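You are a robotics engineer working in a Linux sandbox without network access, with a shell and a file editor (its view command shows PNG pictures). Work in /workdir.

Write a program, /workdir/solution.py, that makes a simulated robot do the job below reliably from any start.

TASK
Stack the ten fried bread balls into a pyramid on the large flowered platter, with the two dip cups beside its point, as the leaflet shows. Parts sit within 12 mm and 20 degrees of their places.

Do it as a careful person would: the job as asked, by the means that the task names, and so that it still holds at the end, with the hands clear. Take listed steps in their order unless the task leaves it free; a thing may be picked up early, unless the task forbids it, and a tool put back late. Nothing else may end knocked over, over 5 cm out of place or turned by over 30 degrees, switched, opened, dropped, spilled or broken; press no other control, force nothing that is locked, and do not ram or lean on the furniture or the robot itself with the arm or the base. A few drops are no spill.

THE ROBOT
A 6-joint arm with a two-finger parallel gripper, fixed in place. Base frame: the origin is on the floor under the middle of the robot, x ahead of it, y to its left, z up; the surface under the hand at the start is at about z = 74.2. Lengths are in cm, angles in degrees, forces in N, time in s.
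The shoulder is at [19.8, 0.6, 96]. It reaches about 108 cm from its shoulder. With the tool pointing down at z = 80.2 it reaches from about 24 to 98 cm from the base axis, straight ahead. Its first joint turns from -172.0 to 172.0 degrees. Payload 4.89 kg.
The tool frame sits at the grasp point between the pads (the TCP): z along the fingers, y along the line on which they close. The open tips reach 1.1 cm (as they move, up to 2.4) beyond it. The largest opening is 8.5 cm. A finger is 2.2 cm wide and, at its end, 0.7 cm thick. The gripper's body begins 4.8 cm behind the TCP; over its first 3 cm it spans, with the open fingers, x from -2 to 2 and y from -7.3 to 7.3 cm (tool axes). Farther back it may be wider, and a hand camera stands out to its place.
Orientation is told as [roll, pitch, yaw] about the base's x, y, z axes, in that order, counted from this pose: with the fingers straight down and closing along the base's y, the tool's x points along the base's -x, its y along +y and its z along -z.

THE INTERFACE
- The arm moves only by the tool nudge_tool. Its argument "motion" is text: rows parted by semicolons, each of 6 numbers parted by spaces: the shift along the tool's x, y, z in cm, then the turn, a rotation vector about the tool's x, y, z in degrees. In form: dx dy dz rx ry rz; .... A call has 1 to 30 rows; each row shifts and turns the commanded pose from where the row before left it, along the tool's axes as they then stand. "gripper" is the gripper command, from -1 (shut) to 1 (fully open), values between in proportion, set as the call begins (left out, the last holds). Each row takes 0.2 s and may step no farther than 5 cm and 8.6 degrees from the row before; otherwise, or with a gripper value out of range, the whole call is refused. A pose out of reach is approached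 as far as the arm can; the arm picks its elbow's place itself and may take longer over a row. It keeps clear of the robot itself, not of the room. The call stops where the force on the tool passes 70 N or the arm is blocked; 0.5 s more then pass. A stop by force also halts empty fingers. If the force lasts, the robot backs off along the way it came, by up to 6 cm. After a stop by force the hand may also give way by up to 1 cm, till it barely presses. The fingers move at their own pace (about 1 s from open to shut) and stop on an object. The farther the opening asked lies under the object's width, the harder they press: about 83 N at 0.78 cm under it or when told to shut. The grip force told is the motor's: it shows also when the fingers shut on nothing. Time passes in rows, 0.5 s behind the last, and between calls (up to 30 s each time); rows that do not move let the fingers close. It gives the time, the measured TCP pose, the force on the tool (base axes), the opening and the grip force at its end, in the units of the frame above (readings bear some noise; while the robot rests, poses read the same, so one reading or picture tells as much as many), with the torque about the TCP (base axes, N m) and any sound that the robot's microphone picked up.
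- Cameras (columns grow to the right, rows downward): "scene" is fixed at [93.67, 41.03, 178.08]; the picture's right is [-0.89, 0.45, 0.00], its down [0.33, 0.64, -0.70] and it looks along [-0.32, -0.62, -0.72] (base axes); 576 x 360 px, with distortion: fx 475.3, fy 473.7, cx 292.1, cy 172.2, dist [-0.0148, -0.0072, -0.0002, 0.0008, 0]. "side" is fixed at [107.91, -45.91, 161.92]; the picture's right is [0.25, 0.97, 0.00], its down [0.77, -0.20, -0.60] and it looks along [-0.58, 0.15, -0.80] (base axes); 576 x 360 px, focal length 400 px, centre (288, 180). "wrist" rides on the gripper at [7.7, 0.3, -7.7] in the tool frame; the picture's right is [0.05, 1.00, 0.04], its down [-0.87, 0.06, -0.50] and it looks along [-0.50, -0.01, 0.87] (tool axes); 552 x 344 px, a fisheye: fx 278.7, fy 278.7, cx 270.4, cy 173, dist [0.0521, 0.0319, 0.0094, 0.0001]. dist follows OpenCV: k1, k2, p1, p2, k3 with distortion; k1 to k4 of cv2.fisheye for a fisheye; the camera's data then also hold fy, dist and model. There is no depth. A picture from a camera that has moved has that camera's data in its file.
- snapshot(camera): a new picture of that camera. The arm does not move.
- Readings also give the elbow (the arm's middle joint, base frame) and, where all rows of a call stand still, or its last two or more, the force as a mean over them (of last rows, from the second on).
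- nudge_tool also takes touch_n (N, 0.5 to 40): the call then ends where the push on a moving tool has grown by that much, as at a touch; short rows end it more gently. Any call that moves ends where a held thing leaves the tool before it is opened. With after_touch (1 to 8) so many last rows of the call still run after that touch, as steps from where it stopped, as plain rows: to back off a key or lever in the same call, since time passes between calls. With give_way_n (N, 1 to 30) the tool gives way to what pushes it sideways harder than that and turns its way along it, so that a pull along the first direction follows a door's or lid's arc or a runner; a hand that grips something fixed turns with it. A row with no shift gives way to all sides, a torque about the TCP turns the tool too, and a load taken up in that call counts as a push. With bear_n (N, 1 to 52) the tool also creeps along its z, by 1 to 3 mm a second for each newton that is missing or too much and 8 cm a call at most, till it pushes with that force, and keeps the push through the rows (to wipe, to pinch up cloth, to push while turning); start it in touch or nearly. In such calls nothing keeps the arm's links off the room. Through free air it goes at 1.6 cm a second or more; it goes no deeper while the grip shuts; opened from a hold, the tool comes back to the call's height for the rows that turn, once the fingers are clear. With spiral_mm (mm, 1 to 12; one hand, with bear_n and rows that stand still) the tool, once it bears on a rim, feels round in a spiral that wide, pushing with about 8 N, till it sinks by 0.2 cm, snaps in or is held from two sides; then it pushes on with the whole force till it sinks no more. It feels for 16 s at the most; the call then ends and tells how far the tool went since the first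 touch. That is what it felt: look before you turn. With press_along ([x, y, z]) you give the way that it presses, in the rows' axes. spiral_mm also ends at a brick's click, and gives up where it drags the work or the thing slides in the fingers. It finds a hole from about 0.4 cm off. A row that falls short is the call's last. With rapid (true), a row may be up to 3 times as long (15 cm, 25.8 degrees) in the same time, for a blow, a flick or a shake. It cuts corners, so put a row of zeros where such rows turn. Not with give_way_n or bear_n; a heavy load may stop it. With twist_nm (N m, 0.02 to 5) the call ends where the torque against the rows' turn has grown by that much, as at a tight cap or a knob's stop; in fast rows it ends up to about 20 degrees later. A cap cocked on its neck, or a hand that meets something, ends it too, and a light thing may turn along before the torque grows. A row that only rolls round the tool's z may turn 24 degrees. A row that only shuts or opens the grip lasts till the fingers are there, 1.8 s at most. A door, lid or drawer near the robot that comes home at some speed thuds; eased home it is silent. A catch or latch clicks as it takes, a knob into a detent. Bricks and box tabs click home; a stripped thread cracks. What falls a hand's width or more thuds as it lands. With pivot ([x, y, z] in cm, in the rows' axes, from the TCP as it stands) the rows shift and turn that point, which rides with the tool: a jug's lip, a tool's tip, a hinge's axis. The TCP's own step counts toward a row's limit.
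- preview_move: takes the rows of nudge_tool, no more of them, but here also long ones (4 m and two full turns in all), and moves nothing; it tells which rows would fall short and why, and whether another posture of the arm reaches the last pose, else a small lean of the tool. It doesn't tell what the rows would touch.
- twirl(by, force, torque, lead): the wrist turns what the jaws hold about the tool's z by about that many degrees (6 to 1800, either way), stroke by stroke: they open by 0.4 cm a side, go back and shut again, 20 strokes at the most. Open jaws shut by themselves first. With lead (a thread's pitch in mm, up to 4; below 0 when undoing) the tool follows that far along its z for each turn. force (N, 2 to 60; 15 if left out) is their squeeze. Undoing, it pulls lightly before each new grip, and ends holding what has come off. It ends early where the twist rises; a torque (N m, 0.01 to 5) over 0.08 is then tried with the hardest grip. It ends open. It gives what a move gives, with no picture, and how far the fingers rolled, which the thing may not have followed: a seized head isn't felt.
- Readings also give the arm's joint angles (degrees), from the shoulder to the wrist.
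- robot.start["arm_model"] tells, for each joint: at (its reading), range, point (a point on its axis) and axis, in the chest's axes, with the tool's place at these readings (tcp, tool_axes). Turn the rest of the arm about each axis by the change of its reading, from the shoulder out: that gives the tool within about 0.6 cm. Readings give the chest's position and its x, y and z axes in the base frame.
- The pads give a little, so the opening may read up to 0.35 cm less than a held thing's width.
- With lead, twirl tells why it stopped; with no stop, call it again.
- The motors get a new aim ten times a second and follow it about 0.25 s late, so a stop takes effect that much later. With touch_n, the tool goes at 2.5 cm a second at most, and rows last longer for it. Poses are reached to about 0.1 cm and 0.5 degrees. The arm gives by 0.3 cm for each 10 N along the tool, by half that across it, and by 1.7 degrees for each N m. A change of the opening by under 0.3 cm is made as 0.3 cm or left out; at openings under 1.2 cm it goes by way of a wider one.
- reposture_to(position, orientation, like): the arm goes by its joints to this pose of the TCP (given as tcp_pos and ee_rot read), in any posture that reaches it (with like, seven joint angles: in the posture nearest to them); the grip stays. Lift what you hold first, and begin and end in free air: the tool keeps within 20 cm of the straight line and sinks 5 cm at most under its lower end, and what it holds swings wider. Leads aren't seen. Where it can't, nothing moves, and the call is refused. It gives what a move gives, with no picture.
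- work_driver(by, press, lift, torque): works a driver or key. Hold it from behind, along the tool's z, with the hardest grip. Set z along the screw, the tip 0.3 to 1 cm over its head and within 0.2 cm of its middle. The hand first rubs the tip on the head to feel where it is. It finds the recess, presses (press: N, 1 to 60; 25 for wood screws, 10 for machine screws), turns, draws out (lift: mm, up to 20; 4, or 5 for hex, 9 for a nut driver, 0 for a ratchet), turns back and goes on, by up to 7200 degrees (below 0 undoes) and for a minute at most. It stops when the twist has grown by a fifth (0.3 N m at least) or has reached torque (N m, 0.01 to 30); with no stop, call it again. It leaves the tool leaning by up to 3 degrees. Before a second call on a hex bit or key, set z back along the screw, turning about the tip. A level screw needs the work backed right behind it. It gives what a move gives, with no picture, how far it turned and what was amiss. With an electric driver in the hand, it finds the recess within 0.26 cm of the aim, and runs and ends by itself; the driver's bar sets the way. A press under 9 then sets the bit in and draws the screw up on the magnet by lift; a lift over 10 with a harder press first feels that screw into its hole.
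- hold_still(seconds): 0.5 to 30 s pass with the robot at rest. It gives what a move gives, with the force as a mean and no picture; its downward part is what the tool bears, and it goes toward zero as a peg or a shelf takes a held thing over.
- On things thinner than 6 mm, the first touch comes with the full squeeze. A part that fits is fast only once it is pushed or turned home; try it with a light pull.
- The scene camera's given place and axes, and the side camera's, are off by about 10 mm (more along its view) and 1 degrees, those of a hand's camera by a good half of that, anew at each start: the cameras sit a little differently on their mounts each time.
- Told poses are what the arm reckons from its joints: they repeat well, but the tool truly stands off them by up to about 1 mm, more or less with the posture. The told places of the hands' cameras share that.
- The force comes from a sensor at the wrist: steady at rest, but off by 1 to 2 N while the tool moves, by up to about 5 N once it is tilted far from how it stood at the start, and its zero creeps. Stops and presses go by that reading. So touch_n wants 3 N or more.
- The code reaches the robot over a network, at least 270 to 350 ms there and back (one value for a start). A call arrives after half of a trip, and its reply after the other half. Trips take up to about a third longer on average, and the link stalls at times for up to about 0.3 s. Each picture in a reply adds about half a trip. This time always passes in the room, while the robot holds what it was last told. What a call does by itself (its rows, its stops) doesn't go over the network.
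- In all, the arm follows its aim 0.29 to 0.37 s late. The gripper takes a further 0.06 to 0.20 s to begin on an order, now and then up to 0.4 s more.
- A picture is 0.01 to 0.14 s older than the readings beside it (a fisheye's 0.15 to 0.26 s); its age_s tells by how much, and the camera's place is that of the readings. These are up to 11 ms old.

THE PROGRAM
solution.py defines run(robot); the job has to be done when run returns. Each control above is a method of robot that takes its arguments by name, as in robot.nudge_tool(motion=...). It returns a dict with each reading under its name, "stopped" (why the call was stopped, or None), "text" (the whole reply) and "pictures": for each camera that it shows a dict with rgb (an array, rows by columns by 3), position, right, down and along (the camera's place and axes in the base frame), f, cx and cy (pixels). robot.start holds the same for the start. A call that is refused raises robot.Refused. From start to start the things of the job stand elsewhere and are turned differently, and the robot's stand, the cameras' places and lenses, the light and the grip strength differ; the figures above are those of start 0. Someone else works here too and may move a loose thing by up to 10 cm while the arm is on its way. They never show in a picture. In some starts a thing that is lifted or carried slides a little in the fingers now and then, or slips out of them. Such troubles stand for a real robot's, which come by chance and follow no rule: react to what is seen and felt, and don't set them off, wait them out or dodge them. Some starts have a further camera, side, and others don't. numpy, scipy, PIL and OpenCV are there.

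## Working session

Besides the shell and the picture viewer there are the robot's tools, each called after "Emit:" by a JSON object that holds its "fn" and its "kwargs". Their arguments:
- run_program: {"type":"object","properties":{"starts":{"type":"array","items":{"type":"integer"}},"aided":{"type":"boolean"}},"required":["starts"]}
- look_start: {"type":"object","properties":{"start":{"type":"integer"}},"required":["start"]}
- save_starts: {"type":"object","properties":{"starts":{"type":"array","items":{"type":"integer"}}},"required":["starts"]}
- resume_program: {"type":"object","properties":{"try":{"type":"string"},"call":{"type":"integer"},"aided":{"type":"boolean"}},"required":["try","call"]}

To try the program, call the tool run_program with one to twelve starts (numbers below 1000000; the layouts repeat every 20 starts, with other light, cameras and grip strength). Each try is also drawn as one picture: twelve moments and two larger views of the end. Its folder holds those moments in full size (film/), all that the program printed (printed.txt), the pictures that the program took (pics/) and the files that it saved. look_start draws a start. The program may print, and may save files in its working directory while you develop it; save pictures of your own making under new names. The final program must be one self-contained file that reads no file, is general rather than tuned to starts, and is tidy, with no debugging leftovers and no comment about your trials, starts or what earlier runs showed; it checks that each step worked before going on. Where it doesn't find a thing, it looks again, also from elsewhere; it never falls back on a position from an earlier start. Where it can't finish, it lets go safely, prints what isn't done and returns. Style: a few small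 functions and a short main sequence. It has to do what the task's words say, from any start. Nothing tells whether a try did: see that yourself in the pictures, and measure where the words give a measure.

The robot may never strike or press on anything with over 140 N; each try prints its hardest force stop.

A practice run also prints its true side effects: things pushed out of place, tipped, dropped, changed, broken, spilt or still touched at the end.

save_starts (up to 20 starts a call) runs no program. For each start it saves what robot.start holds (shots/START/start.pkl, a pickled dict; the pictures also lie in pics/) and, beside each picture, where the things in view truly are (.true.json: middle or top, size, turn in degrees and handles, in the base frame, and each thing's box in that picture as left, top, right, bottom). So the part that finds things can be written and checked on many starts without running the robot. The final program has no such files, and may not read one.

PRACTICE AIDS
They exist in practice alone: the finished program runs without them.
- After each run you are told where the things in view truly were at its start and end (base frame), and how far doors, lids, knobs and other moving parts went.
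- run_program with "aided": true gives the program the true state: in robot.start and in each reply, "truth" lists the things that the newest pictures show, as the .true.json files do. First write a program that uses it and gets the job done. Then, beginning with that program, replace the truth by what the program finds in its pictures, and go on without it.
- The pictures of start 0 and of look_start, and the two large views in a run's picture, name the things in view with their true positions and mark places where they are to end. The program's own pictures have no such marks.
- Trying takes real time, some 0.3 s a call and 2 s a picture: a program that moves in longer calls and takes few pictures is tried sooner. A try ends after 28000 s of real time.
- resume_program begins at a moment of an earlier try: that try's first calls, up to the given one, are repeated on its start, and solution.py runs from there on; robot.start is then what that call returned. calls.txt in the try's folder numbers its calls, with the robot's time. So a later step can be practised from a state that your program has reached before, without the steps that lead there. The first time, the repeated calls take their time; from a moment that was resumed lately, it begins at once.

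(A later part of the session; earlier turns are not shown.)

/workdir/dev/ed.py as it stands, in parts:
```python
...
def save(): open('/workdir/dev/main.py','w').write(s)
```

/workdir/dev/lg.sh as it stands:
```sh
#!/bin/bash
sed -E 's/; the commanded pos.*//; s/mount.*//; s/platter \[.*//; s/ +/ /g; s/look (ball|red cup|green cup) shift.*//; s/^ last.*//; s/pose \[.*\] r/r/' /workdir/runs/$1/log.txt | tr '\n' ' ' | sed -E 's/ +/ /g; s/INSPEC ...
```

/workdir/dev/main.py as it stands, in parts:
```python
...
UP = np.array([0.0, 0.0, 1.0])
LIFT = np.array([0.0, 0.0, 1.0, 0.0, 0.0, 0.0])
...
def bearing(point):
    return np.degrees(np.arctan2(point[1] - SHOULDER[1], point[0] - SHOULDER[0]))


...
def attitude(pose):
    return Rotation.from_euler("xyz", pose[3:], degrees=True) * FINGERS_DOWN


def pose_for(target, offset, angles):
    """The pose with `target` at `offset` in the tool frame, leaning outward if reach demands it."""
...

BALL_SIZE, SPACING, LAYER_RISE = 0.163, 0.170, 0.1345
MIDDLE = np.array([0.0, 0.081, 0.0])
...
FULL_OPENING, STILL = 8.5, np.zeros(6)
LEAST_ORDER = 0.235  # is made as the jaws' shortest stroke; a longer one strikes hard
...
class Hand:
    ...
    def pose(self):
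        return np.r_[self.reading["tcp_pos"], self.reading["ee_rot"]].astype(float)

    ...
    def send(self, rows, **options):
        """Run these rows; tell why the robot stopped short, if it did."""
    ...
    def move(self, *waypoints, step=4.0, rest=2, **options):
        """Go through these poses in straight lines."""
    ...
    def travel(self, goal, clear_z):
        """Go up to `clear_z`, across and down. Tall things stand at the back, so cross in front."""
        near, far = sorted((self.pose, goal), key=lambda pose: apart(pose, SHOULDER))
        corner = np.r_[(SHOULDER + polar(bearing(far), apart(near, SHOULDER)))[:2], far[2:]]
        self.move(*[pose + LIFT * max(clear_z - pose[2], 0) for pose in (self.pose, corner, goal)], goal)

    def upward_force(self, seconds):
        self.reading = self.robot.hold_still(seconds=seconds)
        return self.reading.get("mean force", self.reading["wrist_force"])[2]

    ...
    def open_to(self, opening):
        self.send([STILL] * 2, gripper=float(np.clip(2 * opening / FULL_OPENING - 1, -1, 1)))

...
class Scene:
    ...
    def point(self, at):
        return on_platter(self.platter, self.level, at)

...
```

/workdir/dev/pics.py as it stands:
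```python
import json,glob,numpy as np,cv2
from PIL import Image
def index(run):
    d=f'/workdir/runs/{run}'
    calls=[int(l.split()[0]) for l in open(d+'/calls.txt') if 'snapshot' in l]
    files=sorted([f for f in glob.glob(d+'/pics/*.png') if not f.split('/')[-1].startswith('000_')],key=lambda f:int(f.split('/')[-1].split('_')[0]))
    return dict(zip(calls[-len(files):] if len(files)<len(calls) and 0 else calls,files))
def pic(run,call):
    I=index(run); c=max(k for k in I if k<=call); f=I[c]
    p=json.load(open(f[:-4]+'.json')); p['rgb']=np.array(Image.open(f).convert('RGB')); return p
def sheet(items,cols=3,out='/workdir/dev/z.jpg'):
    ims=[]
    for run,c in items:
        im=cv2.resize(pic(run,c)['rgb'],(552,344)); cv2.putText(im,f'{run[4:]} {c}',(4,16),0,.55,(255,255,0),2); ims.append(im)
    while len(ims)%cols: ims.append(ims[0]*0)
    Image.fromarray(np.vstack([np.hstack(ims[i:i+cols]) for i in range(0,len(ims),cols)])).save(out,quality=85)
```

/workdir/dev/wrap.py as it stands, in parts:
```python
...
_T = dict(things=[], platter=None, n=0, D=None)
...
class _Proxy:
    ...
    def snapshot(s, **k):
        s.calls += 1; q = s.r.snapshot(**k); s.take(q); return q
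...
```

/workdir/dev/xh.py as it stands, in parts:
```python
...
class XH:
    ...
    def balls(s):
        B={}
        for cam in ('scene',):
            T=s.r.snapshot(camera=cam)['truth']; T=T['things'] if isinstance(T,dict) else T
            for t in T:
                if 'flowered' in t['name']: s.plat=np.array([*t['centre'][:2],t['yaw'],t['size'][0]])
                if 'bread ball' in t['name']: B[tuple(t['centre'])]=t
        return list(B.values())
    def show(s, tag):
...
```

Emit:
{"fn": "resume_program", "kwargs": {"try": "036_start44", "call": 638, "aided": true}}

```text
start 44: the program ran to its end; ended at 1407 s after 28 calls; force stops 0; side effects: none; picture: runs/038_start44/film.png
truly, at the start (base frame, cm): fried bread ball middle [37.9, -44.2, 76.3], turned 83.0 degrees; fried bread ball middle [70.4, 12.8, 76.3], turned -130.0 degrees; fried bread ball middle [46.5, -43.0, 76.3], turned 60.0 degrees; fried bread ball middle [79.1, 14.5, 76.3], turned 69.0 degrees; fried bread ball middle [47.3, -36.8, 76.3], turned 38.0 degrees; fried bread ball middle [76.3, 22.8, 76.3], turned 50.0 degrees; fried bread ball middle [41.5, -32.0, 76.3], turned 140.0 degrees; fried bread ball middle [69.4, 21.2, 76.3], turned -136.0 degrees; fried bread ball middle [35.1, -38.1, 76.3], turned 108.0 degrees; fried bread ball middle [64.9, 15.8, 76.3], turned -93.0 degrees; tomato sauce cup middle [51.3, 11.0, 75.3], turned -134.0 degrees; mint chutney cup middle [27.1, -27.2, 75.3], turned -121.0 degrees; steel draining plate middle [72.0, 18.2, 74.4], turned 50.0 degrees
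truly, at the end (base frame, cm): fried bread ball middle [56.0, -14.0, 76.4], turned 109.0 degrees; fried bread ball middle [58.1, -16.1, 80.0], turned 140.0 degrees; fried bread ball middle [64.4, -11.1, 76.4], turned 90.0 degrees; fried bread ball middle [58.7, -13.1, 83.6], turned 41.0 degrees; fried bread ball middle [57.5, -19.2, 76.4], turned -143.0 degrees; fried bread ball middle [56.4, -11.1, 80.0], turned 17.0 degrees; fried bread ball middle [61.5, -12.2, 79.9], turned -78.0 degrees; fried bread ball middle [59.3, -10.0, 76.4], turned 2.0 degrees; fried bread ball middle [54.2, -9.1, 76.4], turned -133.0 degrees; tomato sauce cup middle [51.3, 11.0, 75.3], turned -134.0 degrees; mint chutney cup middle [27.1, -27.2, 75.3], turned -121.0 degrees; large flowered platter middle [57.0, -11.6, 74.6], turned -131.0 degrees; platter leaflet middle [84.3, -26.5, 87.9], turned -124.0 degrees; steel draining plate middle [43.2, -39.6, 74.4], turned 41.0 degrees; steel draining plate middle [72.0, 18.2, 74.4], turned 50.0 degrees
   r 6.02 a 150 z 76.40 tilt 0;   r 5.83 a 29 z 76.40 tilt 113;   r 5.68 a 269 z 76.40 tilt 0;   r 2.77 a 330 z 76.40 tilt 0;   r 3.15 a 210 z 76.40 tilt 0;   r 2.75 a 30 z 80.10 tilt 6;   r 2.85 a 269 z 80.10 tilt 1;   r 2.92 a 149 z 80.00 tilt 2;   r 0.02 a 314 z 83.90 tilt 0;[4.6, 4.6, 4.5] [  57.   -11.6 -131.    28.2]
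start z 85.31 w 4.20 F [-0.26  0.46 -0.67] 0/0/0 0/0/113 0/0/0 0/0/0 0/0/0 0/0/6 0/0/1 0/0/2 0/0/0
down -0.71 -0.68 z 85.31 w 4.20 F [-0.29  0.49 -0.68] 0/0/0 0/0/113 0/0/0 0/0/0 0/0/0 0/0/7 0/0/1 0/0/2 0/0/0
down -0.26 -0.53 z 85.21 w 4.20 F [-0.08  0.62 -0.53] 0/0/0 10/0/113 7/0/0 9/0/0 0/0/0 10/0/7 0/0/1 0/0/2 0/-10/0
down -0.09 -0.35 z 85.11 w 4.20 F [-0.01  0.49 -0.35] 0/0/0 20/0/113 22/0/0 9/0/0 0/0/0 22/0/8 14/-10/3 0/0/2 5/-30/1
down 0.49 0.20 z 84.98 w 4.20 F [-0.11  0.64  0.2 ] 0/0/0 29/0/113 36/0/0 9/0/0 0/0/0 22/-10/9 22/-10/4 0/-10/1 5/-40/1
open z 84.98 w 4.51 F [-0.11  0.66  0.09] 0/0/0 39/0/113 36/0/0 9/0/0 0/0/0 31/-10/9 22/-10/4 0/-10/1 0/-40/1
open z 84.98 w 4.80 F [-0.11  0.7   0.16] 0/0/0 39/0/113 36/0/0 9/0/0 0/0/0 31/-10/9 22/-10/4 0/-10/1 0/-30/1
open z 84.98 w 5.09 F [-0.14  0.77  0.2 ] 0/0/0 39/0/113 36/0/0 9/0/0 0/0/0 31/-10/9 22/-10/4 0/-10/1 0/-30/1
up z 89.99 w 5.09 F [-0.1  0.7 -0.7] 0/0/0 39/0/113 36/0/0 9/0/0 0/0/0 31/-10/9 22/-10/4 0/-10/1 0/-30/1
wait z 89.98 w 5.09 F [-0.02  0.58 -0.69] 0/0/0 39/0/113 36/0/0 9/0/0 0/0/0 31/-10/9 22/-10/4 0/-10/1 0/-30/1
```

```bash
cd /workdir && cat > dev/x7.py <<'E'
def run(robot):
    x=XH(robot); h=x.h; x.show('start')
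    for i in range(3): h.upward_force(10); x.show('wait')
    h.open_to(h.opening+LEAST_ORDER); x.show('open')
    for i in range(3): h.upward_force(10); x.show('wait')
    h.open_to(h.opening+LEAST_ORDER); x.show('open')
    for i in range(2): h.upward_force(.5); x.show('wait')
    h.open_to(h.opening+LEAST_ORDER); x.show('open')
    h.move(h.pose+5*LIFT,step=1.5,rest=1); x.show('up')
E
cat dev/main.py dev/xh.py dev/x7.py > solution.py
```

```text
(no output)
```

Emit:
{"fn": "resume_program", "kwargs": {"try": "036_start44", "call": 638, "aided": true}}

```text
start 44: the program ran to its end; ended at 1422 s after 26 calls; force stops 0; side effects: none; picture: runs/039_start44/film.png
truly, at the start (base frame, cm): fried bread ball middle [37.9, -44.2, 76.3], turned 83.0 degrees; fried bread ball middle [70.4, 12.8, 76.3], turned -130.0 degrees; fried bread ball middle [46.5, -43.0, 76.3], turned 60.0 degrees; fried bread ball middle [79.1, 14.5, 76.3], turned 69.0 degrees; fried bread ball middle [47.3, -36.8, 76.3], turned 38.0 degrees; fried bread ball middle [76.3, 22.8, 76.3], turned 50.0 degrees; fried bread ball middle [41.5, -32.0, 76.3], turned 140.0 degrees; fried bread ball middle [69.4, 21.2, 76.3], turned -136.0 degrees; fried bread ball middle [35.1, -38.1, 76.3], turned 108.0 degrees; fried bread ball middle [64.9, 15.8, 76.3], turned -93.0 degrees; tomato sauce cup middle [51.3, 11.0, 75.3], turned -134.0 degrees; mint chutney cup middle [27.1, -27.2, 75.3], turned -121.0 degrees; steel draining plate middle [72.0, 18.2, 74.4], turned 50.0 degrees
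truly, at the end (base frame, cm): fried bread ball middle [56.0, -14.0, 76.4], turned 109.0 degrees; fried bread ball middle [58.1, -16.2, 80.0], turned 140.0 degrees; fried bread ball middle [64.6, -11.0, 76.4], turned 89.0 degrees; fried bread ball middle [59.0, -13.4, 83.5], turned 42.0 degrees; fried bread ball middle [57.5, -19.3, 76.4], turned -143.0 degrees; fried bread ball middle [56.6, -11.2, 80.1], turned 18.0 degrees; fried bread ball middle [61.6, -12.2, 79.9], turned -77.0 degrees; fried bread ball middle [59.3, -10.0, 76.4], turned 2.0 degrees; fried bread ball middle [54.4, -9.3, 76.4], turned -131.0 degrees; tomato sauce cup middle [51.3, 11.0, 75.3], turned -134.0 degrees; mint chutney cup middle [27.1, -27.2, 75.3], turned -121.0 degrees; large flowered platter middle [57.0, -11.6, 74.6], turned -131.0 degrees; platter leaflet middle [84.3, -26.5, 87.9], turned -124.0 degrees; steel draining plate middle [43.2, -39.6, 74.4], turned 41.0 degrees; steel draining plate middle [72.0, 18.2, 74.4], turned 50.0 degrees
   r 6.02 a 150 z 76.40 tilt 0;   r 5.83 a 29 z 76.40 tilt 113;   r 5.68 a 269 z 76.40 tilt 0;   r 2.77 a 330 z 76.40 tilt 0;   r 3.15 a 210 z 76.40 tilt 0;   r 2.75 a 30 z 80.10 tilt 6;   r 2.85 a 269 z 80.10 tilt 1;   r 2.92 a 149 z 80.00 tilt 2;   r 0.02 a 314 z 83.90 tilt 0;[4.6, 4.6, 4.5] [  57.   -11.6 -131.    28.2]
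start z 85.31 w 4.20 F [-0.26  0.46 -0.67] 0/0/0 0/0/113 0/0/0 0/0/0 0/0/0 0/0/6 0/0/1 0/0/2 0/0/0
wait z 85.31 w 4.20 F [-0.28  0.49 -0.69] 0/0/0 0/0/113 0/0/0 0/0/0 0/0/0 0/0/7 0/0/1 0/0/2 0/0/0
wait z 85.31 w 4.20 F [-0.29  0.54 -0.68] 0/0/0 0/0/113 0/0/0 0/0/0 0/0/0 0/0/7 0/0/1 0/0/2 0/0/0
wait z 85.31 w 4.20 F [-0.31  0.52 -0.71] 0/0/0 0/0/113 0/0/0 0/0/0 0/0/0 0/0/7 0/0/1 0/0/2 0/0/0
open z 85.31 w 4.51 F [-0.28  0.33 -0.29] 13/0/0 49/0/113 0/0/0 0/0/0 0/0/0 41/-10/8 0/0/1 10/-10/1 38/-40/5
wait z 85.29 w 4.49 F [-0.3   0.34 -0.34] 22/0/0 49/0/113 7/0/0 9/0/0 0/0/0 41/-10/8 0/0/1 10/-10/1 38/-40/5
wait z 85.29 w 4.51 F [-0.33  0.43 -0.55] 22/0/0 49/0/113 7/0/0 9/0/0 0/0/0 41/-10/8 0/0/1 10/-10/1 38/-40/5
wait z 85.29 w 4.51 F [-0.36  0.48 -0.55] 22/0/0 49/0/113 7/0/0 9/0/0 0/0/0 41/-10/8 0/0/1 10/-10/1 38/-40/5
open z 85.36 w 4.80 F [-0.01  0.44 -0.3 ] 22/0/0 49/0/113 7/0/0 9/0/0 0/0/0 41/-10/8 0/0/1 10/-10/1 38/-40/5
wait z 85.36 w 4.80 F [ 0.17  0.46 -0.21] 22/0/0 49/0/113 7/0/0 9/0/0 0/0/0 41/-10/8 0/0/1 10/-10/1 38/-40/5
wait z 85.36 w 4.80 F [ 0.17  0.47 -0.23] 22/0/0 49/0/113 7/0/0 9/0/0 0/0/0 41/-10/8 0/0/1 10/-10/1 38/-40/5
open z 85.36 w 5.09 F [ 0.14  0.44 -0.21] 22/0/0 49/0/113 7/0/0 9/0/0 0/0/0 41/-10/8 0/0/1 10/-10/1 38/-40/5
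up z 90.34 w 5.09 F [ 0.1  0.7 -0.5] 22/0/0 49/0/113 7/0/0 9/0/0 0/0/0 41/-10/8 0/0/1 10/-10/1 38/-40/5
```

```bash
cd /workdir
cat > dev/x7.py <<'E'
def run(robot):
    x=XH(robot)
    for t in x.balls(): print(t['centre'],t['tilt'],t['yaw'],t['size'],t['foot_top_z'])
    print(t)
E
cat dev/main.py dev/xh.py dev/x7.py > solution.py; bash dev/lg.sh 036_start44 '25,$p' | cut -c1-40
```

```text
I 1134 t 2416 filled 4 strays [[63.7, -1
I 1176 t 2510 filled 4 strays [[57.6, -1
I 1223 t 2619 filled 4 strays [[60.1, -1
I 1283 t 2732 filled 4 strays [] off 6 1
I 1327 t 2819 filled 0 strays [[56.3, -1
I 1367 t 2908 filled 0 strays [[65.0, -1
I 1403 t 2982 filled 0 strays [[54.8, -1
I 1449 t 3094 filled 0 strays [[53.9, -8
I 1497 t 3207 filled 0 strays [[53.8, -8
I 1542 t 3303 filled 1 strays [] off 1 g
I 1589 t 3404 filled 2 strays [] off 2 1
I 1633 t 3495 filled 3 strays [] off 2 1
I 1677 t 3586 filled 4 strays [] off 1 1
I 1721 t 3676 filled 5 strays [] off 2 0
I 1762 t 3756 filled 6 strays [] off 1 0
I 1808 t 3858 filled 7 strays [] off 2 1
I 1859 t 3974 filled 8 strays [] off - 1
I 1898 t 4052 filled 9 strays [] off - -
I 1940 t 4137 filled 3 strays [[58.0, -1
I 1983 t 4232 filled 3 strays [[54.3, -9
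I 2024 t 4322 filled 3 strays [[54.7, -1
I 2066 t 4411 filled 3 strays [[54.3, -9
I 2109 t 4510 filled 3 strays [[57.3, -1
I 2152 t 4608 filled 3 strays [[54.3, -9
I 2194 t 4703 filled 3 strays [[54.8, -1
I 2235 t 4784 filled 4 strays [] off 3 2
I 2282 t 4885 filled 5 strays [] off 2 1
I 2323 t 4965 filled 6 strays [] off 3 1
I 2377 t 5088 filled 7 strays [] off 2 2
I 2445 t 5226 filled 7 strays [] off 3 2
I 2489 t 5316 filled 8 strays [] off - 1
I 2533 t 5404 filled 9 strays [] off - -
I 2583 t 5512 filled 0 strays [[60.1, -1
I 2617 t 5582 filled 0 strays [[60.2, -1
I 2663 t 5686 filled 0 strays [[60.2, -1
I 2716 t 5805 filled 0 strays [[60.1, -1
I 2757 t 5894 filled 0 strays [[55.3, -1
I 2805 t 6007 filled 0 strays [[55.3, -1
I 2852 t 6117 filled 0 strays [[60.5, -1
I 2897 t 6221 filled 0 strays [[60.5, -1
I 2948 t 6344 filled 0 strays [[55.3, -1
I 2987 t 6428 filled 0 strays [[55.2, -1
I 3037 t 6538 filled 1 strays [] off 2 g
I 3084 t 6639 filled 2 strays [] off 0 0
I 3128 t 6729 filled 3 strays [] off 1 0
I 3169 t 6813 filled 4 strays [] off 0 1
I 3229 t 6928 filled 4 strays [] off 2 1
```

Emit:
{"fn": "resume_program", "kwargs": {"try": "036_start44", "call": 2700, "aided": true}}

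```text
start 44: the program ran to its end; ended at 5767 s after 2 calls; force stops 0; side effects: none; picture: runs/040_start44/film.png
truly, at the start (base frame, cm): fried bread ball middle [37.9, -44.2, 76.3], turned 83.0 degrees; fried bread ball middle [70.4, 12.8, 76.3], turned -130.0 degrees; fried bread ball middle [46.5, -43.0, 76.3], turned 60.0 degrees; fried bread ball middle [79.1, 14.5, 76.3], turned 69.0 degrees; fried bread ball middle [47.3, -36.8, 76.3], turned 38.0 degrees; fried bread ball middle [76.3, 22.8, 76.3], turned 50.0 degrees; fried bread ball middle [41.5, -32.0, 76.3], turned 140.0 degrees; fried bread ball middle [69.4, 21.2, 76.3], turned -136.0 degrees; fried bread ball middle [35.1, -38.1, 76.3], turned 108.0 degrees; fried bread ball middle [64.9, 15.8, 76.3], turned -93.0 degrees; tomato sauce cup middle [51.3, 11.0, 75.3], turned -134.0 degrees; mint chutney cup middle [27.1, -27.2, 75.3], turned -121.0 degrees; steel draining plate middle [72.0, 18.2, 74.4], turned 50.0 degrees
truly, at the end (base frame, cm): fried bread ball middle [54.1, -15.1, 76.4], turned 105.0 degrees; fried bread ball middle [47.2, -36.8, 76.3], turned 113.0 degrees; fried bread ball middle [59.9, -14.2, 76.4], turned 28.0 degrees; fried bread ball middle [57.9, -19.0, 76.6], turned -59.0 degrees; fried bread ball middle [64.2, -11.5, 76.4], turned -62.0 degrees; fried bread ball middle [55.1, -10.0, 76.4], turned 4.0 degrees; fried bread ball middle [63.8, -16.8, 76.4], turned 114.0 degrees; fried bread ball middle [70.5, 13.0, 76.3], turned -78.0 degrees; fried bread ball middle [60.1, -8.9, 76.4], turned 9.0 degrees; fried bread ball middle [51.8, -6.7, 76.4], turned -144.0 degrees; tomato sauce cup middle [51.3, 11.0, 75.3], turned -134.0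 degrees; mint chutney cup middle [27.1, -27.2, 75.3], turned -121.0 degrees; steel draining plate middle [72.0, 18.2, 74.4], turned 50.0 degrees; large flowered platter middle [57.0, -11.5, 74.6], turned -131.0 degrees; lifting knob middle [83.6, 50.4, 75.4], turned 6.0 degrees
[54.1, -15.1, 76.4] 0 105.0 [4.6, 4.6, 4.5] [74.2, 78.7]
[47.2, -36.8, 76.3] 0 113.0 [4.6, 4.6, 4.5] [74.1, 78.5]
[59.9, -14.2, 76.4] 0 28.0 [4.6, 4.6, 4.5] [74.2, 78.7]
[57.9, -19.0, 76.6] 68 -59.0 [4.6, 4.6, 4.5] [73.6, 79.5]
[64.2, -11.5, 76.4] 113 -62.0 [4.6, 4.6, 4.5] [72.7, 80.2]
[55.1, -10.0, 76.4] 0 4.0 [4.6, 4.6, 4.5] [74.2, 78.7]
[63.8, -16.8, 76.4] 0 114.0 [4.6, 4.6, 4.5] [74.2, 78.7]
[70.5, 13.0, 76.3] 0 -78.0 [4.6, 4.6, 4.5] [74.1, 78.5]
[60.1, -8.9, 76.4] 0 9.0 [4.6, 4.6, 4.5] [74.2, 78.7]
[51.8, -6.7, 76.4] 0 -144.0 [4.6, 4.6, 4.5] [74.2, 78.7]
{'name': 'fried bread ball', 'centre': [51.8, -6.7, 76.4], 'size': [4.6, 4.6, 4.5], 'yaw': -144.0, 'tilt': 0, 'foot_top_z': [74.2, 78.7]}
```

```bash
cd /workdir; for d in runs/027_* runs/029_* runs/035_* runs/036_*; do n=$(basename $d); echo -n "$n: "; bash dev/lg.sh $n '1,$p' | grep -E "filled (9|10) " | sed -E 's/I [0-9]+ t [0-9]+ //; s/strays \[.*\] off/off/; s/grip .* r [0-9.]+ //; s/down call [0-9]+//; s/(filled 10 off( [-0-9]+){10}).*/\1/; s/ 0\.[345][0-9]:[-0-9.]+//g' | grep -v Looking | head -2 | tr '\n' '|'; echo; done
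```

```text
027_start44: filled 9 off - - - - - 2 0 1 1  0.65:0.3(0.01) 0.20:0.2(0.00) 0.12:0.1(0.02) -0.00:0.5(-0.18) gf 2.0 |filled 10 off - - - 3 - 3 1 1 1 0|
027_start46: filled 9 off - - - - - 2 1 1 0  0.67:0.6 0.67:0.7(0.01) 0.19:-0.1(0.00) 0.07:0.1(-0.01) 0.02:2.8 gf 2.0 |filled 9 off - - - - 3 1 1 0 1  0.70:-0.2 0.60:-0.6 0.60:-0.5(-0.03) 0.21:-0.5(0.07) 0.09:-0.4(0.00) -0.00:-0.5(-0.03) -0.00:-0.5(0.00) -0.14:1.0(-0.45) gf 1.1 |
027_start48: filled 9 off - - - 2 - 2 1 1 1  0.69:0.1(0.03) 0.17:-0.4(0.00) 0.17:-0.3(0.01) 0.08:0.6(0.03) -0.08:0.5(-0.14) gf 1.4 |filled 9 off - - - - 4 3 1 0 0  0.77:-0.5 0.66:-0.4 0.28:-0.2(0.02) 0.28:-0.2(-0.02) 0.18:0.2(0.01) 0.09:0.7(-0.13) gf 1.7 |
027_start49: filled 9 off - - - - - 2 1 0 1  0.71:-0.2 0.61:-0.2(0.06) 0.28:0.4(-0.04) 0.15:0.1(-0.03) 0.15:0.0(-0.03) 0.03:-0.1(0.01) 0.01:2.5 gf 2.5 |filled 9 off - - - - - 1 1 1 1  0.68:0.2(0.05) 0.22:0.7(0.08) 0.09:0.4(-0.01) -0.02:0.6(-0.21) gf 1.7 |
027_start65: filled 9 off - - - - - 2 0 1 1  0.76:-0.5 0.65:-0.6 0.29:-0.0(-0.01) 0.17:-0.5(0.00) 0.07:0.0(-0.14) gf 1.0 |filled 10 off - - - 2 - 3 2 - 1 1|
027_start67: filled 9 off - - - - - 4 0 2 1  0.79:0.0 0.64:-0.3(0.01) 0.21:-0.5(0.02) 0.10:0.1(-0.25) gf 2.3 |filled 10 off - - - - - 4 3 6 1 0|
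027_start71: filled 9 off - - 3 3 - 2 3 0 1  0.71:0.0(-0.01)(-0.01) 0.22:0.1(0.01) 0.13:0.2(-0.05) 0.01:0.1(0.00) -0.04:2.2 gf 2.4 |filled 9 off - - 4 4 - 2 4 1 1  0.66:-0.3(0.01) 0.24:-0.6(0.00) 0.13:-0.5(0.01) 0.01:-0.3(-0.02) -0.11:0.3(-0.15) gf 1.8 |
027_start76: filled 9 off - - - - - 1 2 1 0  0.65:-0.5(0.01) 0.20:0.1(0.02) 0.11:0.3(-0.05) 0.02:0.9(-0.38) gf 1.6 |filled 10 off - - - - - 1 1 14 2 1|
029_start42: filled 9 off - - - - - 1 1 1 1  0.27:-0.1(-0.01) 0.17:0.1(-0.28) gf 2.4 |filled 10 off - - - - - 3 - - 0 1|
029_start44: 
029_start49: 
029_start60: filled 9 off - - - 1 - 1 0 1 1  0.20:0.5(-0.21) gf 2.6 |filled 10 off - - - 1 6 2 2 3 3 1|
029_start63: filled 9 off - - - - - 1 1 1 1  0.22:-0.0(-0.06) 0.11:-0.0(-0.01) 0.10:0.4(-0.21) gf 2.2 |filled 10 off - - - - - 2 2 - 2 2|
029_start75: filled 9 off - - - - 3 2 2 0 1  0.19:0.3(-0.18) gf 2.8 |filled 10 off - - - 4 1 2 2 1 1 0|
029_start77: filled 9 off - 4 - - 1 3 0 1 1  0.26:0.3(0.01) 0.15:0.4(-0.03) 0.09:1.8(0.03) 0.09:3.3 gf 3.6 |filled 9 off - - - - 1 1 1 0 1  0.26:0.2(-0.01) 0.13:0.0(-0.01) 0.03:-0.1(-0.02) -0.04:-0.3(0.02) -0.17:-0.2(-0.08) -0.28:-0.1(-0.22) gf 2.4 |
029_start78: filled 9 off - - - - 6 3 1 1 0  0.21:0.2(-0.01) 0.11:0.6(0.01) -0.01:0.3(-0.01) -0.01:0.4(-0.01) -0.14:0.4(-0.05) -0.24:0.8(-0.19) gf 3.5 |filled 10 off - - - 2 8 2 2 4 2 2|
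035_start49: filled 9 off - 4 - - - 0 1 1 2  0.24:0.5(-0.01) 0.10:0.5(0.01) 0.07:3.1 gf 3.2 |filled 9 off - - - - - 0 1 1 1  0.23:-0.1(0.04) 0.11:-0.1(-0.04) 0.01:0.2(-0.10) gf 2.2 |
036_start44: filled 9 off - - - - - 2 1 1 0  0.23:-0.2(0.01) 0.12:-0.0(-0.03) 0.02:-0.0(-0.13) gf 3.8 |filled 9 off - - - 3 3 2 2 2 1  0.24:0.3(0.00) 0.15:0.4(0.00) 0.15:0.4(0.02) 0.04:0.5(-0.07) -0.08:0.5(-0.13) gf 3.0 |
036_start46: filled 9 off - - - - - 3 1 1 1  0.27:-0.3(-0.02) 0.15:-0.2(-0.03) 0.10:0.0(0.03) 0.09:2.9 gf 2.8 |filled 9 off - 1 - - - 2 0 0 1  0.23:-0.3(-0.20) gf 2.0 |
036_start54: filled 9 off - - - - - 3 1 1 3  0.27:0.2(0.00) 0.17:0.1(0.00) 0.05:0.5(-0.02) 0.03:2.5 gf 3.9 |filled 9 off - - - - - 5 1 1 2  0.29:0.4(0.02) 0.20:1.0(-0.18) gf 3.3 |
036_start63: filled 9 off - 3 - - 2 3 1 1 2  0.28:-0.1(-0.03) 0.17:-0.1(0.01) 0.17:-0.0(-0.03) 0.01:-0.0(0.01) -0.09:1.1(-0.37) gf 2.4 |filled 10 off - 2 - - 3 2 1 2 2 1|
036_start75: filled 9 off - - - 2 - 2 0 1 2  0.19:0.4(-0.17) gf 2.2 |filled 10 off - - - 2 - 2 2 1 3 1|
```

```bash
cd /workdir && cat > dev/x8.py <<'E'

# margin test: build the pyramid, then press it down until it falls
def _state(h, s, tag):
    B={}
    for cam in ('scene','wrist'):
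        T=h.robot.snapshot(camera=cam)['truth']; T=T['things'] if isinstance(T,dict) else T
        for t in T:
            if 'bread ball' in t['name']: B[tuple(t['centre'])]=t
    c=s.point(MIDDLE); out=[]
    for t in B.values():
        d=np.array(t['centre'])-c
        if norm(d[:2])<13: out.append((round(d[2]/3.6),norm(d[:2])>4.3,round(((np.degrees(np.arctan2(d[1],d[0]))-s.platter[2])%360)/30),norm(d[:2]),t['centre'][2],t['tilt']))
    out.sort(); print('TRUE',tag,' '.join('%s%d:%.2f%s%s'%('bmt'[o[0]] if not o[1] else 'C',o[2],o[3],'z%.1f'%(o[4]%10) if o[0] else '','t%d'%o[5] if o[5]>2 else '') for o in out))
    return max([o[4] for o in out],default=0)
class _Done(Exception): pass
_fill=fill
def fill(h,s,place):
    n=len(s.filled)
    if n>=6 or _T.get('top'): z=_state(h,s,n)
    if _T.get('top') and n<9: raise _Done
    if n==9: _T['top']=1
    if n<10: return _fill(h,s,place)
    p=pose_for(np.r_[s.point(MIDDLE)[:2],z],(s.size/2+2.3)*UP,(0,0,bearing(s.platter)))
    h.open_to(0.0); h.travel(p+.5*LIFT,s.level+16)
    for k in range(12):
        h.move(p-.15*k*LIFT,step=.05); a=h.upward_force(.5); b=h.upward_force(3)
        h.move(p-(.15*k-.5)*LIFT,step=.1); c=h.upward_force(2)
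        if _state(h,s,'press %.2f F %.1f %.1f %.1f'%(.15*k,a,b,c))<z-2: break
    raise _Done
E
cat dev/main.py dev/wrap.py dev/x8.py | sed 's/0.163, 0.170, 0.1345/0.163, 0.163, 0.139/' > solution.py; grep -n "^BALL_SIZE" solution.py
```

```text
77:BALL_SIZE, SPACING, LAYER_RISE = 0.163, 0.163, 0.139
```

Emit:
{"fn": "run_program", "kwargs": {"starts": [44], "aided": true}}

```text
start 44: the program ran to its end; ended at 1475 s after 713 calls; force stops 0; side effects: none; picture: runs/041_start44/film.png
truly, at the start (base frame, cm): fried bread ball middle [37.9, -44.2, 76.3], turned 83.0 degrees; fried bread ball middle [70.4, 12.8, 76.3], turned -130.0 degrees; fried bread ball middle [46.5, -43.0, 76.3], turned 60.0 degrees; fried bread ball middle [79.1, 14.5, 76.3], turned 69.0 degrees; fried bread ball middle [47.3, -36.8, 76.3], turned 38.0 degrees; fried bread ball middle [76.3, 22.8, 76.3], turned 50.0 degrees; fried bread ball middle [41.5, -32.0, 76.3], turned 140.0 degrees; fried bread ball middle [69.4, 21.2, 76.3], turned -136.0 degrees; fried bread ball middle [35.1, -38.1, 76.3], turned 108.0 degrees; fried bread ball middle [64.9, 15.8, 76.3], turned -93.0 degrees; tomato sauce cup middle [51.3, 11.0, 75.3], turned -134.0 degrees; mint chutney cup middle [27.1, -27.2, 75.3], turned -121.0 degrees; steel draining plate middle [72.0, 18.2, 74.4], turned 50.0 degrees
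truly, at the end (base frame, cm): fried bread ball middle [56.0, -14.0, 76.4], turned 111.0 degrees; fried bread ball middle [57.6, -18.3, 76.7], turned 74.0 degrees; fried bread ball middle [68.2, -9.3, 76.7], turned 83.0 degrees; fried bread ball middle [60.3, -14.2, 81.0], turned 35.0 degrees; fried bread ball middle [56.7, -22.9, 76.6], turned -12.0 degrees; fried bread ball middle [56.6, -11.3, 80.1], turned 19.0 degrees; fried bread ball middle [60.9, -14.9, 76.4], turned 108.0 degrees; fried bread ball middle [63.9, -10.9, 76.4], turned -100.0 degrees; fried bread ball middle [59.3, -10.4, 76.4], turned 20.0 degrees; fried bread ball middle [54.6, -9.4, 76.4], turned -133.0 degrees; tomato sauce cup middle [51.3, 11.0, 75.3], turned -134.0 degrees; mint chutney cup middle [27.1, -27.2, 75.3], turned -121.0 degrees; large flowered platter middle [57.0, -11.6, 74.6], turned -131.0 degrees; platter leaflet middle [84.3, -26.5, 87.9], turned -124.0 degrees; steel draining plate middle [43.2, -39.7, 74.4], turned 41.0 degrees; steel draining plate middle [72.0, 18.2, 74.4], turned 50.0 degrees
```

```bash
cd /workdir && grep -E "TRUE|down|Looking" runs/041_start44/log.txt | cut -c1-200
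```

```text
   down call 69  0.47:0.1 0.38:0.0 0.23:0.4(-0.01) 0.12:0.5(0.00) 0.07:2.3 gf 3.0
Looking again: stopped in row 6: the held thing left the tool; the commanded pose is now the measured one
   down call 122  0.55:-0.1 0.38:-0.0 0.31:0.0 0.23:0.0(-0.06) 0.07:0.1(-0.06) 0.01:0.1(-0.02) -0.08:-0.2(-0.21) gf 2.4
   down call 187  0.53:-0.0 0.42:0.2 0.29:-0.0(0.01) 0.15:0.2(-0.02) 0.12:2.6 gf 2.9
   down call 232  0.41:0.1 0.28:0.2(0.00) 0.28:0.2(0.01) 0.22:1.7(0.02) 0.06:1.6 gf 2.4
   down call 279  0.49:0.1 0.33:0.4 0.21:0.4(-0.07) 0.21:0.3(-0.02) 0.16:1.2(0.01) -0.01:2.1 gf 2.2
   down call 321  0.43:-0.1 0.30:0.2(0.03) 0.19:-0.1(0.00) 0.17:2.8 gf 5.1
   down call 368  0.53:-2.0 0.48:-0.1 0.37:-0.2 0.25:-0.2(-0.06) 0.15:-0.1(-0.06) 0.04:-0.8(-0.19) gf 2.0
TRUE 6 b3:2.67 b7:2.67 b11:2.84 C1:5.29 C5:5.38 C9:5.34
Looking again: the ball has slid in the fingers
   down call 422  0.51:1.5 0.41:1.5 0.27:1.6(-0.05) 0.23:1.6(-0.03) 0.12:1.5(-0.04) -0.06:1.0(-0.23) gf 1.8
TRUE 6 b3:2.70 b7:2.64 b11:2.85 C1:5.32 C5:5.38 C9:5.31
   down call 491  0.46:0.1 0.34:0.0 0.24:0.2(0.00) 0.24:0.2(0.01) 0.10:0.1(-0.01) 0.02:1.1(-0.19) gf 3.8
TRUE 7 b3:2.69 b7:2.68 b11:2.83 C1:5.39 C5:5.52 C9:5.33 m1:2.62z0.2t4
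Looking again: stopped in row 4: the held thing left the tool; the commanded pose is now the measured one
   down call 542  0.43:-0.5 0.32:-0.3 0.32:-0.3 0.15:-0.4(-0.02) 0.10:1.1(-0.05) 0.03:1.1 gf 2.1
TRUE 7 b3:2.69 b7:2.68 b11:2.82 C1:5.38 C5:5.52 C9:5.32 m1:2.62z0.2t4
   down call 605  0.42:-0.2 0.30:-0.0 0.19:-0.1(0.02) 0.09:0.6(-0.09) gf 2.6
TRUE 8 b3:2.75 b7:2.68 b11:2.83 C1:5.70 C5:5.52 C9:5.33 m1:2.83z0.1t7 m5:2.86z0.2t5
   down call 655  0.45:0.1 0.36:0.3 0.25:0.2(0.01) 0.25:0.3(-0.02) 0.12:-0.1(0.02) 0.03:1.0(-0.12) gf 2.1
TRUE 9 b3:2.75 b7:2.78 b11:2.85 C1:5.72 C5:5.50 C9:5.47 m1:2.85z0.1t7 m5:2.84z0.2t4 m9:2.72z0.2
   down call 702  0.38:-0.1 0.38:-0.1 0.28:0.0(-0.02) 0.17:-0.1(-0.01) 0.06:0.3(-0.20) gf 2.7
TRUE 4 b3:2.76 b7:2.77 b11:2.92 C1:5.31t33 C1:10.00t11 C5:5.57 C5:10.16t13 C9:5.61 m3:1.85z1.0t31 m9:2.85z0.1t5
```

```bash
cd /workdir/dev && python3 - <<'E'
from pics import *
I=index('041_start44'); print([k for k in I if k>640])
ims=[]
for c in (684,686,709):
    p=pic('041_start44',c)['rgb']; ims.append(cv2.resize(p[100:344,150:400],None,fx=2.6,fy=2.6,interpolation=cv2.INTER_CUBIC))
Image.fromarray(np.hstack(ims)).save('z.jpg',quality=90)
E
```

```text
[662, 664, 665, 666, 668, 671, 684, 686, 709, 711, 712, 713]
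```

View /workdir/dev/z.jpg

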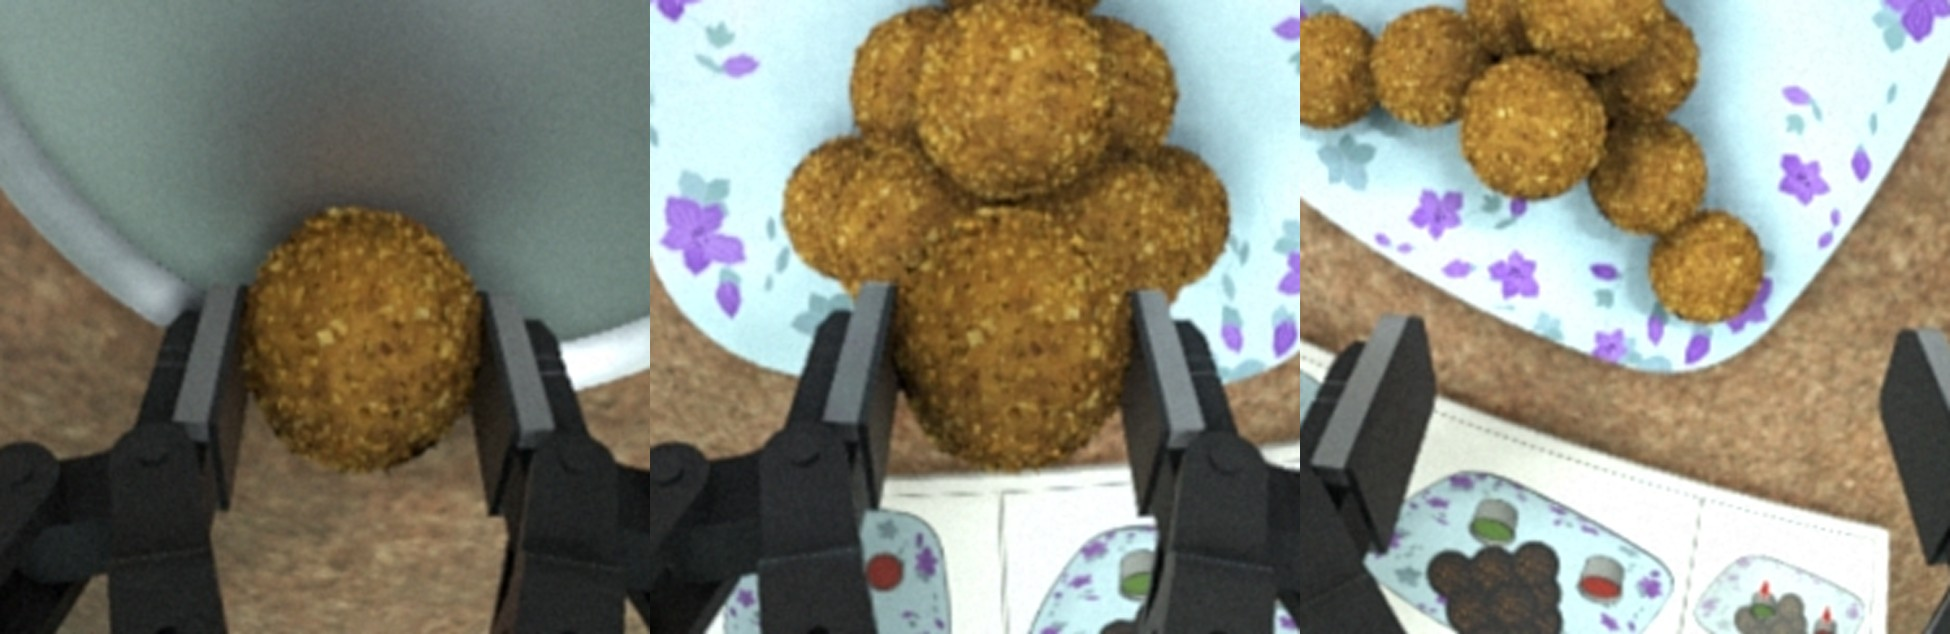

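```bash
cd /workdir; tail -12 runs/038_start44/calls.txt; cat > dev/x7.py <<'E'
def run(robot):
    x=XH(robot); h=x.h; x.show('start')
    for i in range(4):
        h.send([np.r_[0,0,.1,0,0,0],STILL]); a=h.upward_force(1.5); b=h.upward_force(5); x.balls()
    for i in range(3):
        h.open_to(h.opening+LEAST_ORDER); x.balls()
    h.move(h.pose+5*LIFT,step=1.5,rest=1); x.show('up')
    z=max(t['centre'][2] for t in x.balls()); p=h.pose; p[2]=z+2.25+2.4+.15
    h.open_to(0.0); h.move(p+.5*LIFT,step=.5)
    for k in range(14):
        h.move(p-.15*k*LIFT,step=.05); a=h.upward_force(.5); b=h.upward_force(3)
        h.move(p-(.15*k-.5)*LIFT,step=.1); c=h.upward_force(2); x.show('press %.2f F %.1f %.1f %.1f'%(.15*k,a,b,c))
        if max(t['centre'][2] for t in x.balls())<z-2.2: break
E
cat dev/main.py dev/xh.py dev/x7.py > solution.py
```

```text
655 1381.5 s hold_still
656 1381.8 s snapshot
657 1383.4 s nudge_tool
658 1383.8 s snapshot
659 1385.5 s nudge_tool
660 1385.9 s snapshot
661 1387.5 s nudge_tool
662 1387.9 s snapshot
663 1390.1 s nudge_tool
664 1390.5 s snapshot
665 1406.5 s hold_still
666 1406.8 s snapshot
```

Emit:
{"fn": "resume_program", "kwargs": {"try": "036_start44", "call": 638, "aided": true}}

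```text
start 44: the program ran to its end; ended at 1489 s after 71 calls; force stops 0; side effects: none; picture: runs/042_start44/film.png
truly, at the start (base frame, cm): fried bread ball middle [37.9, -44.2, 76.3], turned 83.0 degrees; fried bread ball middle [70.4, 12.8, 76.3], turned -130.0 degrees; fried bread ball middle [46.5, -43.0, 76.3], turned 60.0 degrees; fried bread ball middle [79.1, 14.5, 76.3], turned 69.0 degrees; fried bread ball middle [47.3, -36.8, 76.3], turned 38.0 degrees; fried bread ball middle [76.3, 22.8, 76.3], turned 50.0 degrees; fried bread ball middle [41.5, -32.0, 76.3], turned 140.0 degrees; fried bread ball middle [69.4, 21.2, 76.3], turned -136.0 degrees; fried bread ball middle [35.1, -38.1, 76.3], turned 108.0 degrees; fried bread ball middle [64.9, 15.8, 76.3], turned -93.0 degrees; tomato sauce cup middle [51.3, 11.0, 75.3], turned -134.0 degrees; mint chutney cup middle [27.1, -27.2, 75.3], turned -121.0 degrees; steel draining plate middle [72.0, 18.2, 74.4], turned 50.0 degrees
truly, at the end (base frame, cm): fried bread ball middle [55.4, -14.1, 76.4], turned 108.0 degrees; fried bread ball middle [57.7, -18.2, 76.4], turned 147.0 degrees; fried bread ball middle [68.1, -9.2, 76.6], turned 94.0 degrees; fried bread ball middle [60.1, -14.3, 76.4], turned 63.0 degrees; fried bread ball middle [57.5, -22.7, 76.5], turned -162.0 degrees; fried bread ball middle [56.2, -10.9, 79.7], turned 20.0 degrees; fried bread ball middle [62.9, -18.0, 76.5], turned 123.0 degrees; fried bread ball middle [64.3, -11.9, 76.4], turned -87.0 degrees; fried bread ball middle [59.3, -9.6, 76.4], turned 3.0 degrees; fried bread ball middle [53.6, -8.7, 76.4], turned -132.0 degrees; tomato sauce cup middle [51.3, 11.0, 75.3], turned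 -134.0 degrees; mint chutney cup middle [27.1, -27.2, 75.3], turned -121.0 degrees; large flowered platter middle [57.0, -11.6, 74.6], turned -131.0 degrees; platter leaflet middle [84.3, -26.5, 87.9], turned -124.0 degrees; steel draining plate middle [43.2, -39.6, 74.4], turned 41.0 degrees; steel draining plate middle [72.0, 18.2, 74.4], turned 50.0 degrees
   r 6.02 a 150 z 76.40 tilt 0;   r 5.83 a 29 z 76.40 tilt 113;   r 5.68 a 269 z 76.40 tilt 0;   r 2.77 a 330 z 76.40 tilt 0;   r 3.15 a 210 z 76.40 tilt 0;   r 2.75 a 30 z 80.10 tilt 6;   r 2.85 a 269 z 80.10 tilt 1;   r 2.92 a 149 z 80.00 tilt 2;   r 0.02 a 314 z 83.90 tilt 0;[4.6, 4.6, 4.5] [  57.   -11.6 -131.    28.2]
start z 85.31 w 4.20 F [-0.26  0.46 -0.67] 0/0/0 0/0/113 0/0/0 0/0/0 0/0/0 0/0/6 0/0/1 0/0/2 0/0/0
up z 89.99 w 5.09 F [-0.1  0.7 -0.9] 0/0/0 39/0/113 36/0/0 9/0/0 0/0/0 31/-10/9 22/-10/4 0/-10/1 0/-30/1
press 0.00 F -0.1 -0.1 -0.5 z 88.91 w 0.00 F [-0.04  0.45 -0.51] 0/0/0 39/0/113 36/0/0 9/0/0 0/0/0 31/-10/9 22/-10/4 0/-10/1 0/-30/1
press 0.15 F -0.4 -0.4 -0.3 z 88.74 w 0.00 F [-0.02  0.68 -0.26] 0/0/0 39/0/113 36/0/0 9/0/0 0/0/0 31/-10/9 22/-10/4 0/-10/1 0/-30/1
press 0.30 F 0.2 -0.0 -0.2 z 88.59 w 0.00 F [-0.21  0.58 -0.16] 0/0/0 39/0/113 43/0/0 9/0/0 0/0/0 31/-10/9 22/-10/4 0/-10/1 0/-40/1
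press 0.45 F 0.3 0.1 -0.5 z 88.39 w 0.00 F [-0.16  0.41 -0.47] 22/0/0 71/0/113 50/0/0 9/0/0 0/0/0 51/-20/9 22/-10/5 10/-10/3 10/-50/1
press 0.60 F 0.5 0.2 -0.3 z 88.29 w 0.00 F [ 0.03  0.57 -0.29] 48/0/0 80/0/113 57/0/0 9/0/0 10/0/0 61/-20/9 28/-20/6 32/-20/4 10/-70/3
press 0.75 F 0.1 0.1 -0.3 z 88.09 w 0.00 F [ 0.14  0.58 -0.33] -31/0/0 -63/0/0 107/0/0 70/0/0 39/0/0 - 50/-40/11 - -
```

```bash
cd /workdir
python3 - <<'E'
import re
for run in ('036_start44','041_start44','035_start49'):
    t=open(f'runs/{run}/log.txt').read(); C={int(l.split()[0]):l.split()[-1] for l in open(f'runs/{run}/calls.txt') if l[0].isdigit()}
    for blk in t.split('INSPECT')[1:]:
        if 'filled 9' in blk and 'Looking' not in blk:
            c=int(re.search(r'down call (\d+)',blk)[1])
            while C[c]!='snapshot': c-=1
            print(run,'hover',c,'pre-touch',c+2,re.search(r'off ([-\d ]+)',blk)[1],re.search(r'down call.*',blk)[0])
E
cat > dev/x7.py <<'E'
def F(h,t):
    h.upward_force(t); return np.array(h.reading.get('mean force',h.reading['wrist_force']))
def run(robot):
    x=XH(robot); h=x.h; x.show('start'); first=None
    for i in range(14):
        h.send([np.r_[attitude(h.pose).inv().apply(-0.1*UP),0,0,0],STILL]); a=F(h,1.5); b=F(h,5)
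        print('%.2f'%h.pose[2],'%.1f'%a[2],a-b,end='; ')
        if first is None and (a-b)[2]>.1: first=h.pose[2]
        if first and first-h.pose[2]>.17: break
    x.show('\npressed')
    for i in range(3):
        h.open_to(h.opening+LEAST_ORDER); F(h,3); x.show('open')
    h.move(h.pose+5*LIFT,step=1.5,rest=1)
E
cat dev/main.py dev/xh.py dev/x7.py > solution.py
```

```text
036_start44 hover 622 pre-touch 624 - - - - - 2 1 1 0  down call 638  0.45:-0.3 0.36:-0.1 0.23:-0.2(0.01) 0.12:-0.0(-0.03) 0.02:-0.0(-0.13) gf 3.8
036_start44 hover 958 pre-touch 960 - - - 3 3 2 2 2 1  down call 980  0.48:0.2 0.37:0.3 0.24:0.3(0.00) 0.15:0.4(0.00) 0.15:0.4(0.02) 0.04:0.5(-0.07) -0.08:0.5(-0.13) gf 3.0
036_start44 hover 1918 pre-touch 1920 - - - - - 3 1 1 1  down call 1931  0.51:0.0 0.36:0.3 0.27:0.1(0.01) 0.17:0.3(-0.20) gf 2.9
036_start44 hover 2553 pre-touch 2555 - - 2 - - 3 1 1 1  down call 2574  0.41:-0.1 0.32:0.2 0.33:0.2 0.18:-0.1(0.01) 0.09:0.1(-0.04) -0.04:0.3(0.02) -0.16:0.3(-0.19) gf 2.7
041_start44 hover 686 pre-touch 688 - - - - - 1 1 1 1  down call 702  0.38:-0.1 0.38:-0.1 0.28:0.0(-0.02) 0.17:-0.1(-0.01) 0.06:0.3(-0.20) gf 2.7
035_start49 hover 573 pre-touch 575 - 4 - - - 0 1 1 2  down call 601  0.35:0.3 0.35:0.3 0.24:0.5(-0.01) 0.10:0.5(0.01) 0.07:3.1 gf 3.2
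035_start49 hover 630 pre-touch 632 - - - - - 0 1 1 1  down call 646  0.46:-0.4 0.35:0.6 0.23:-0.1(0.04) 0.11:-0.1(-0.04) 0.01:0.2(-0.10) gf 2.2
```

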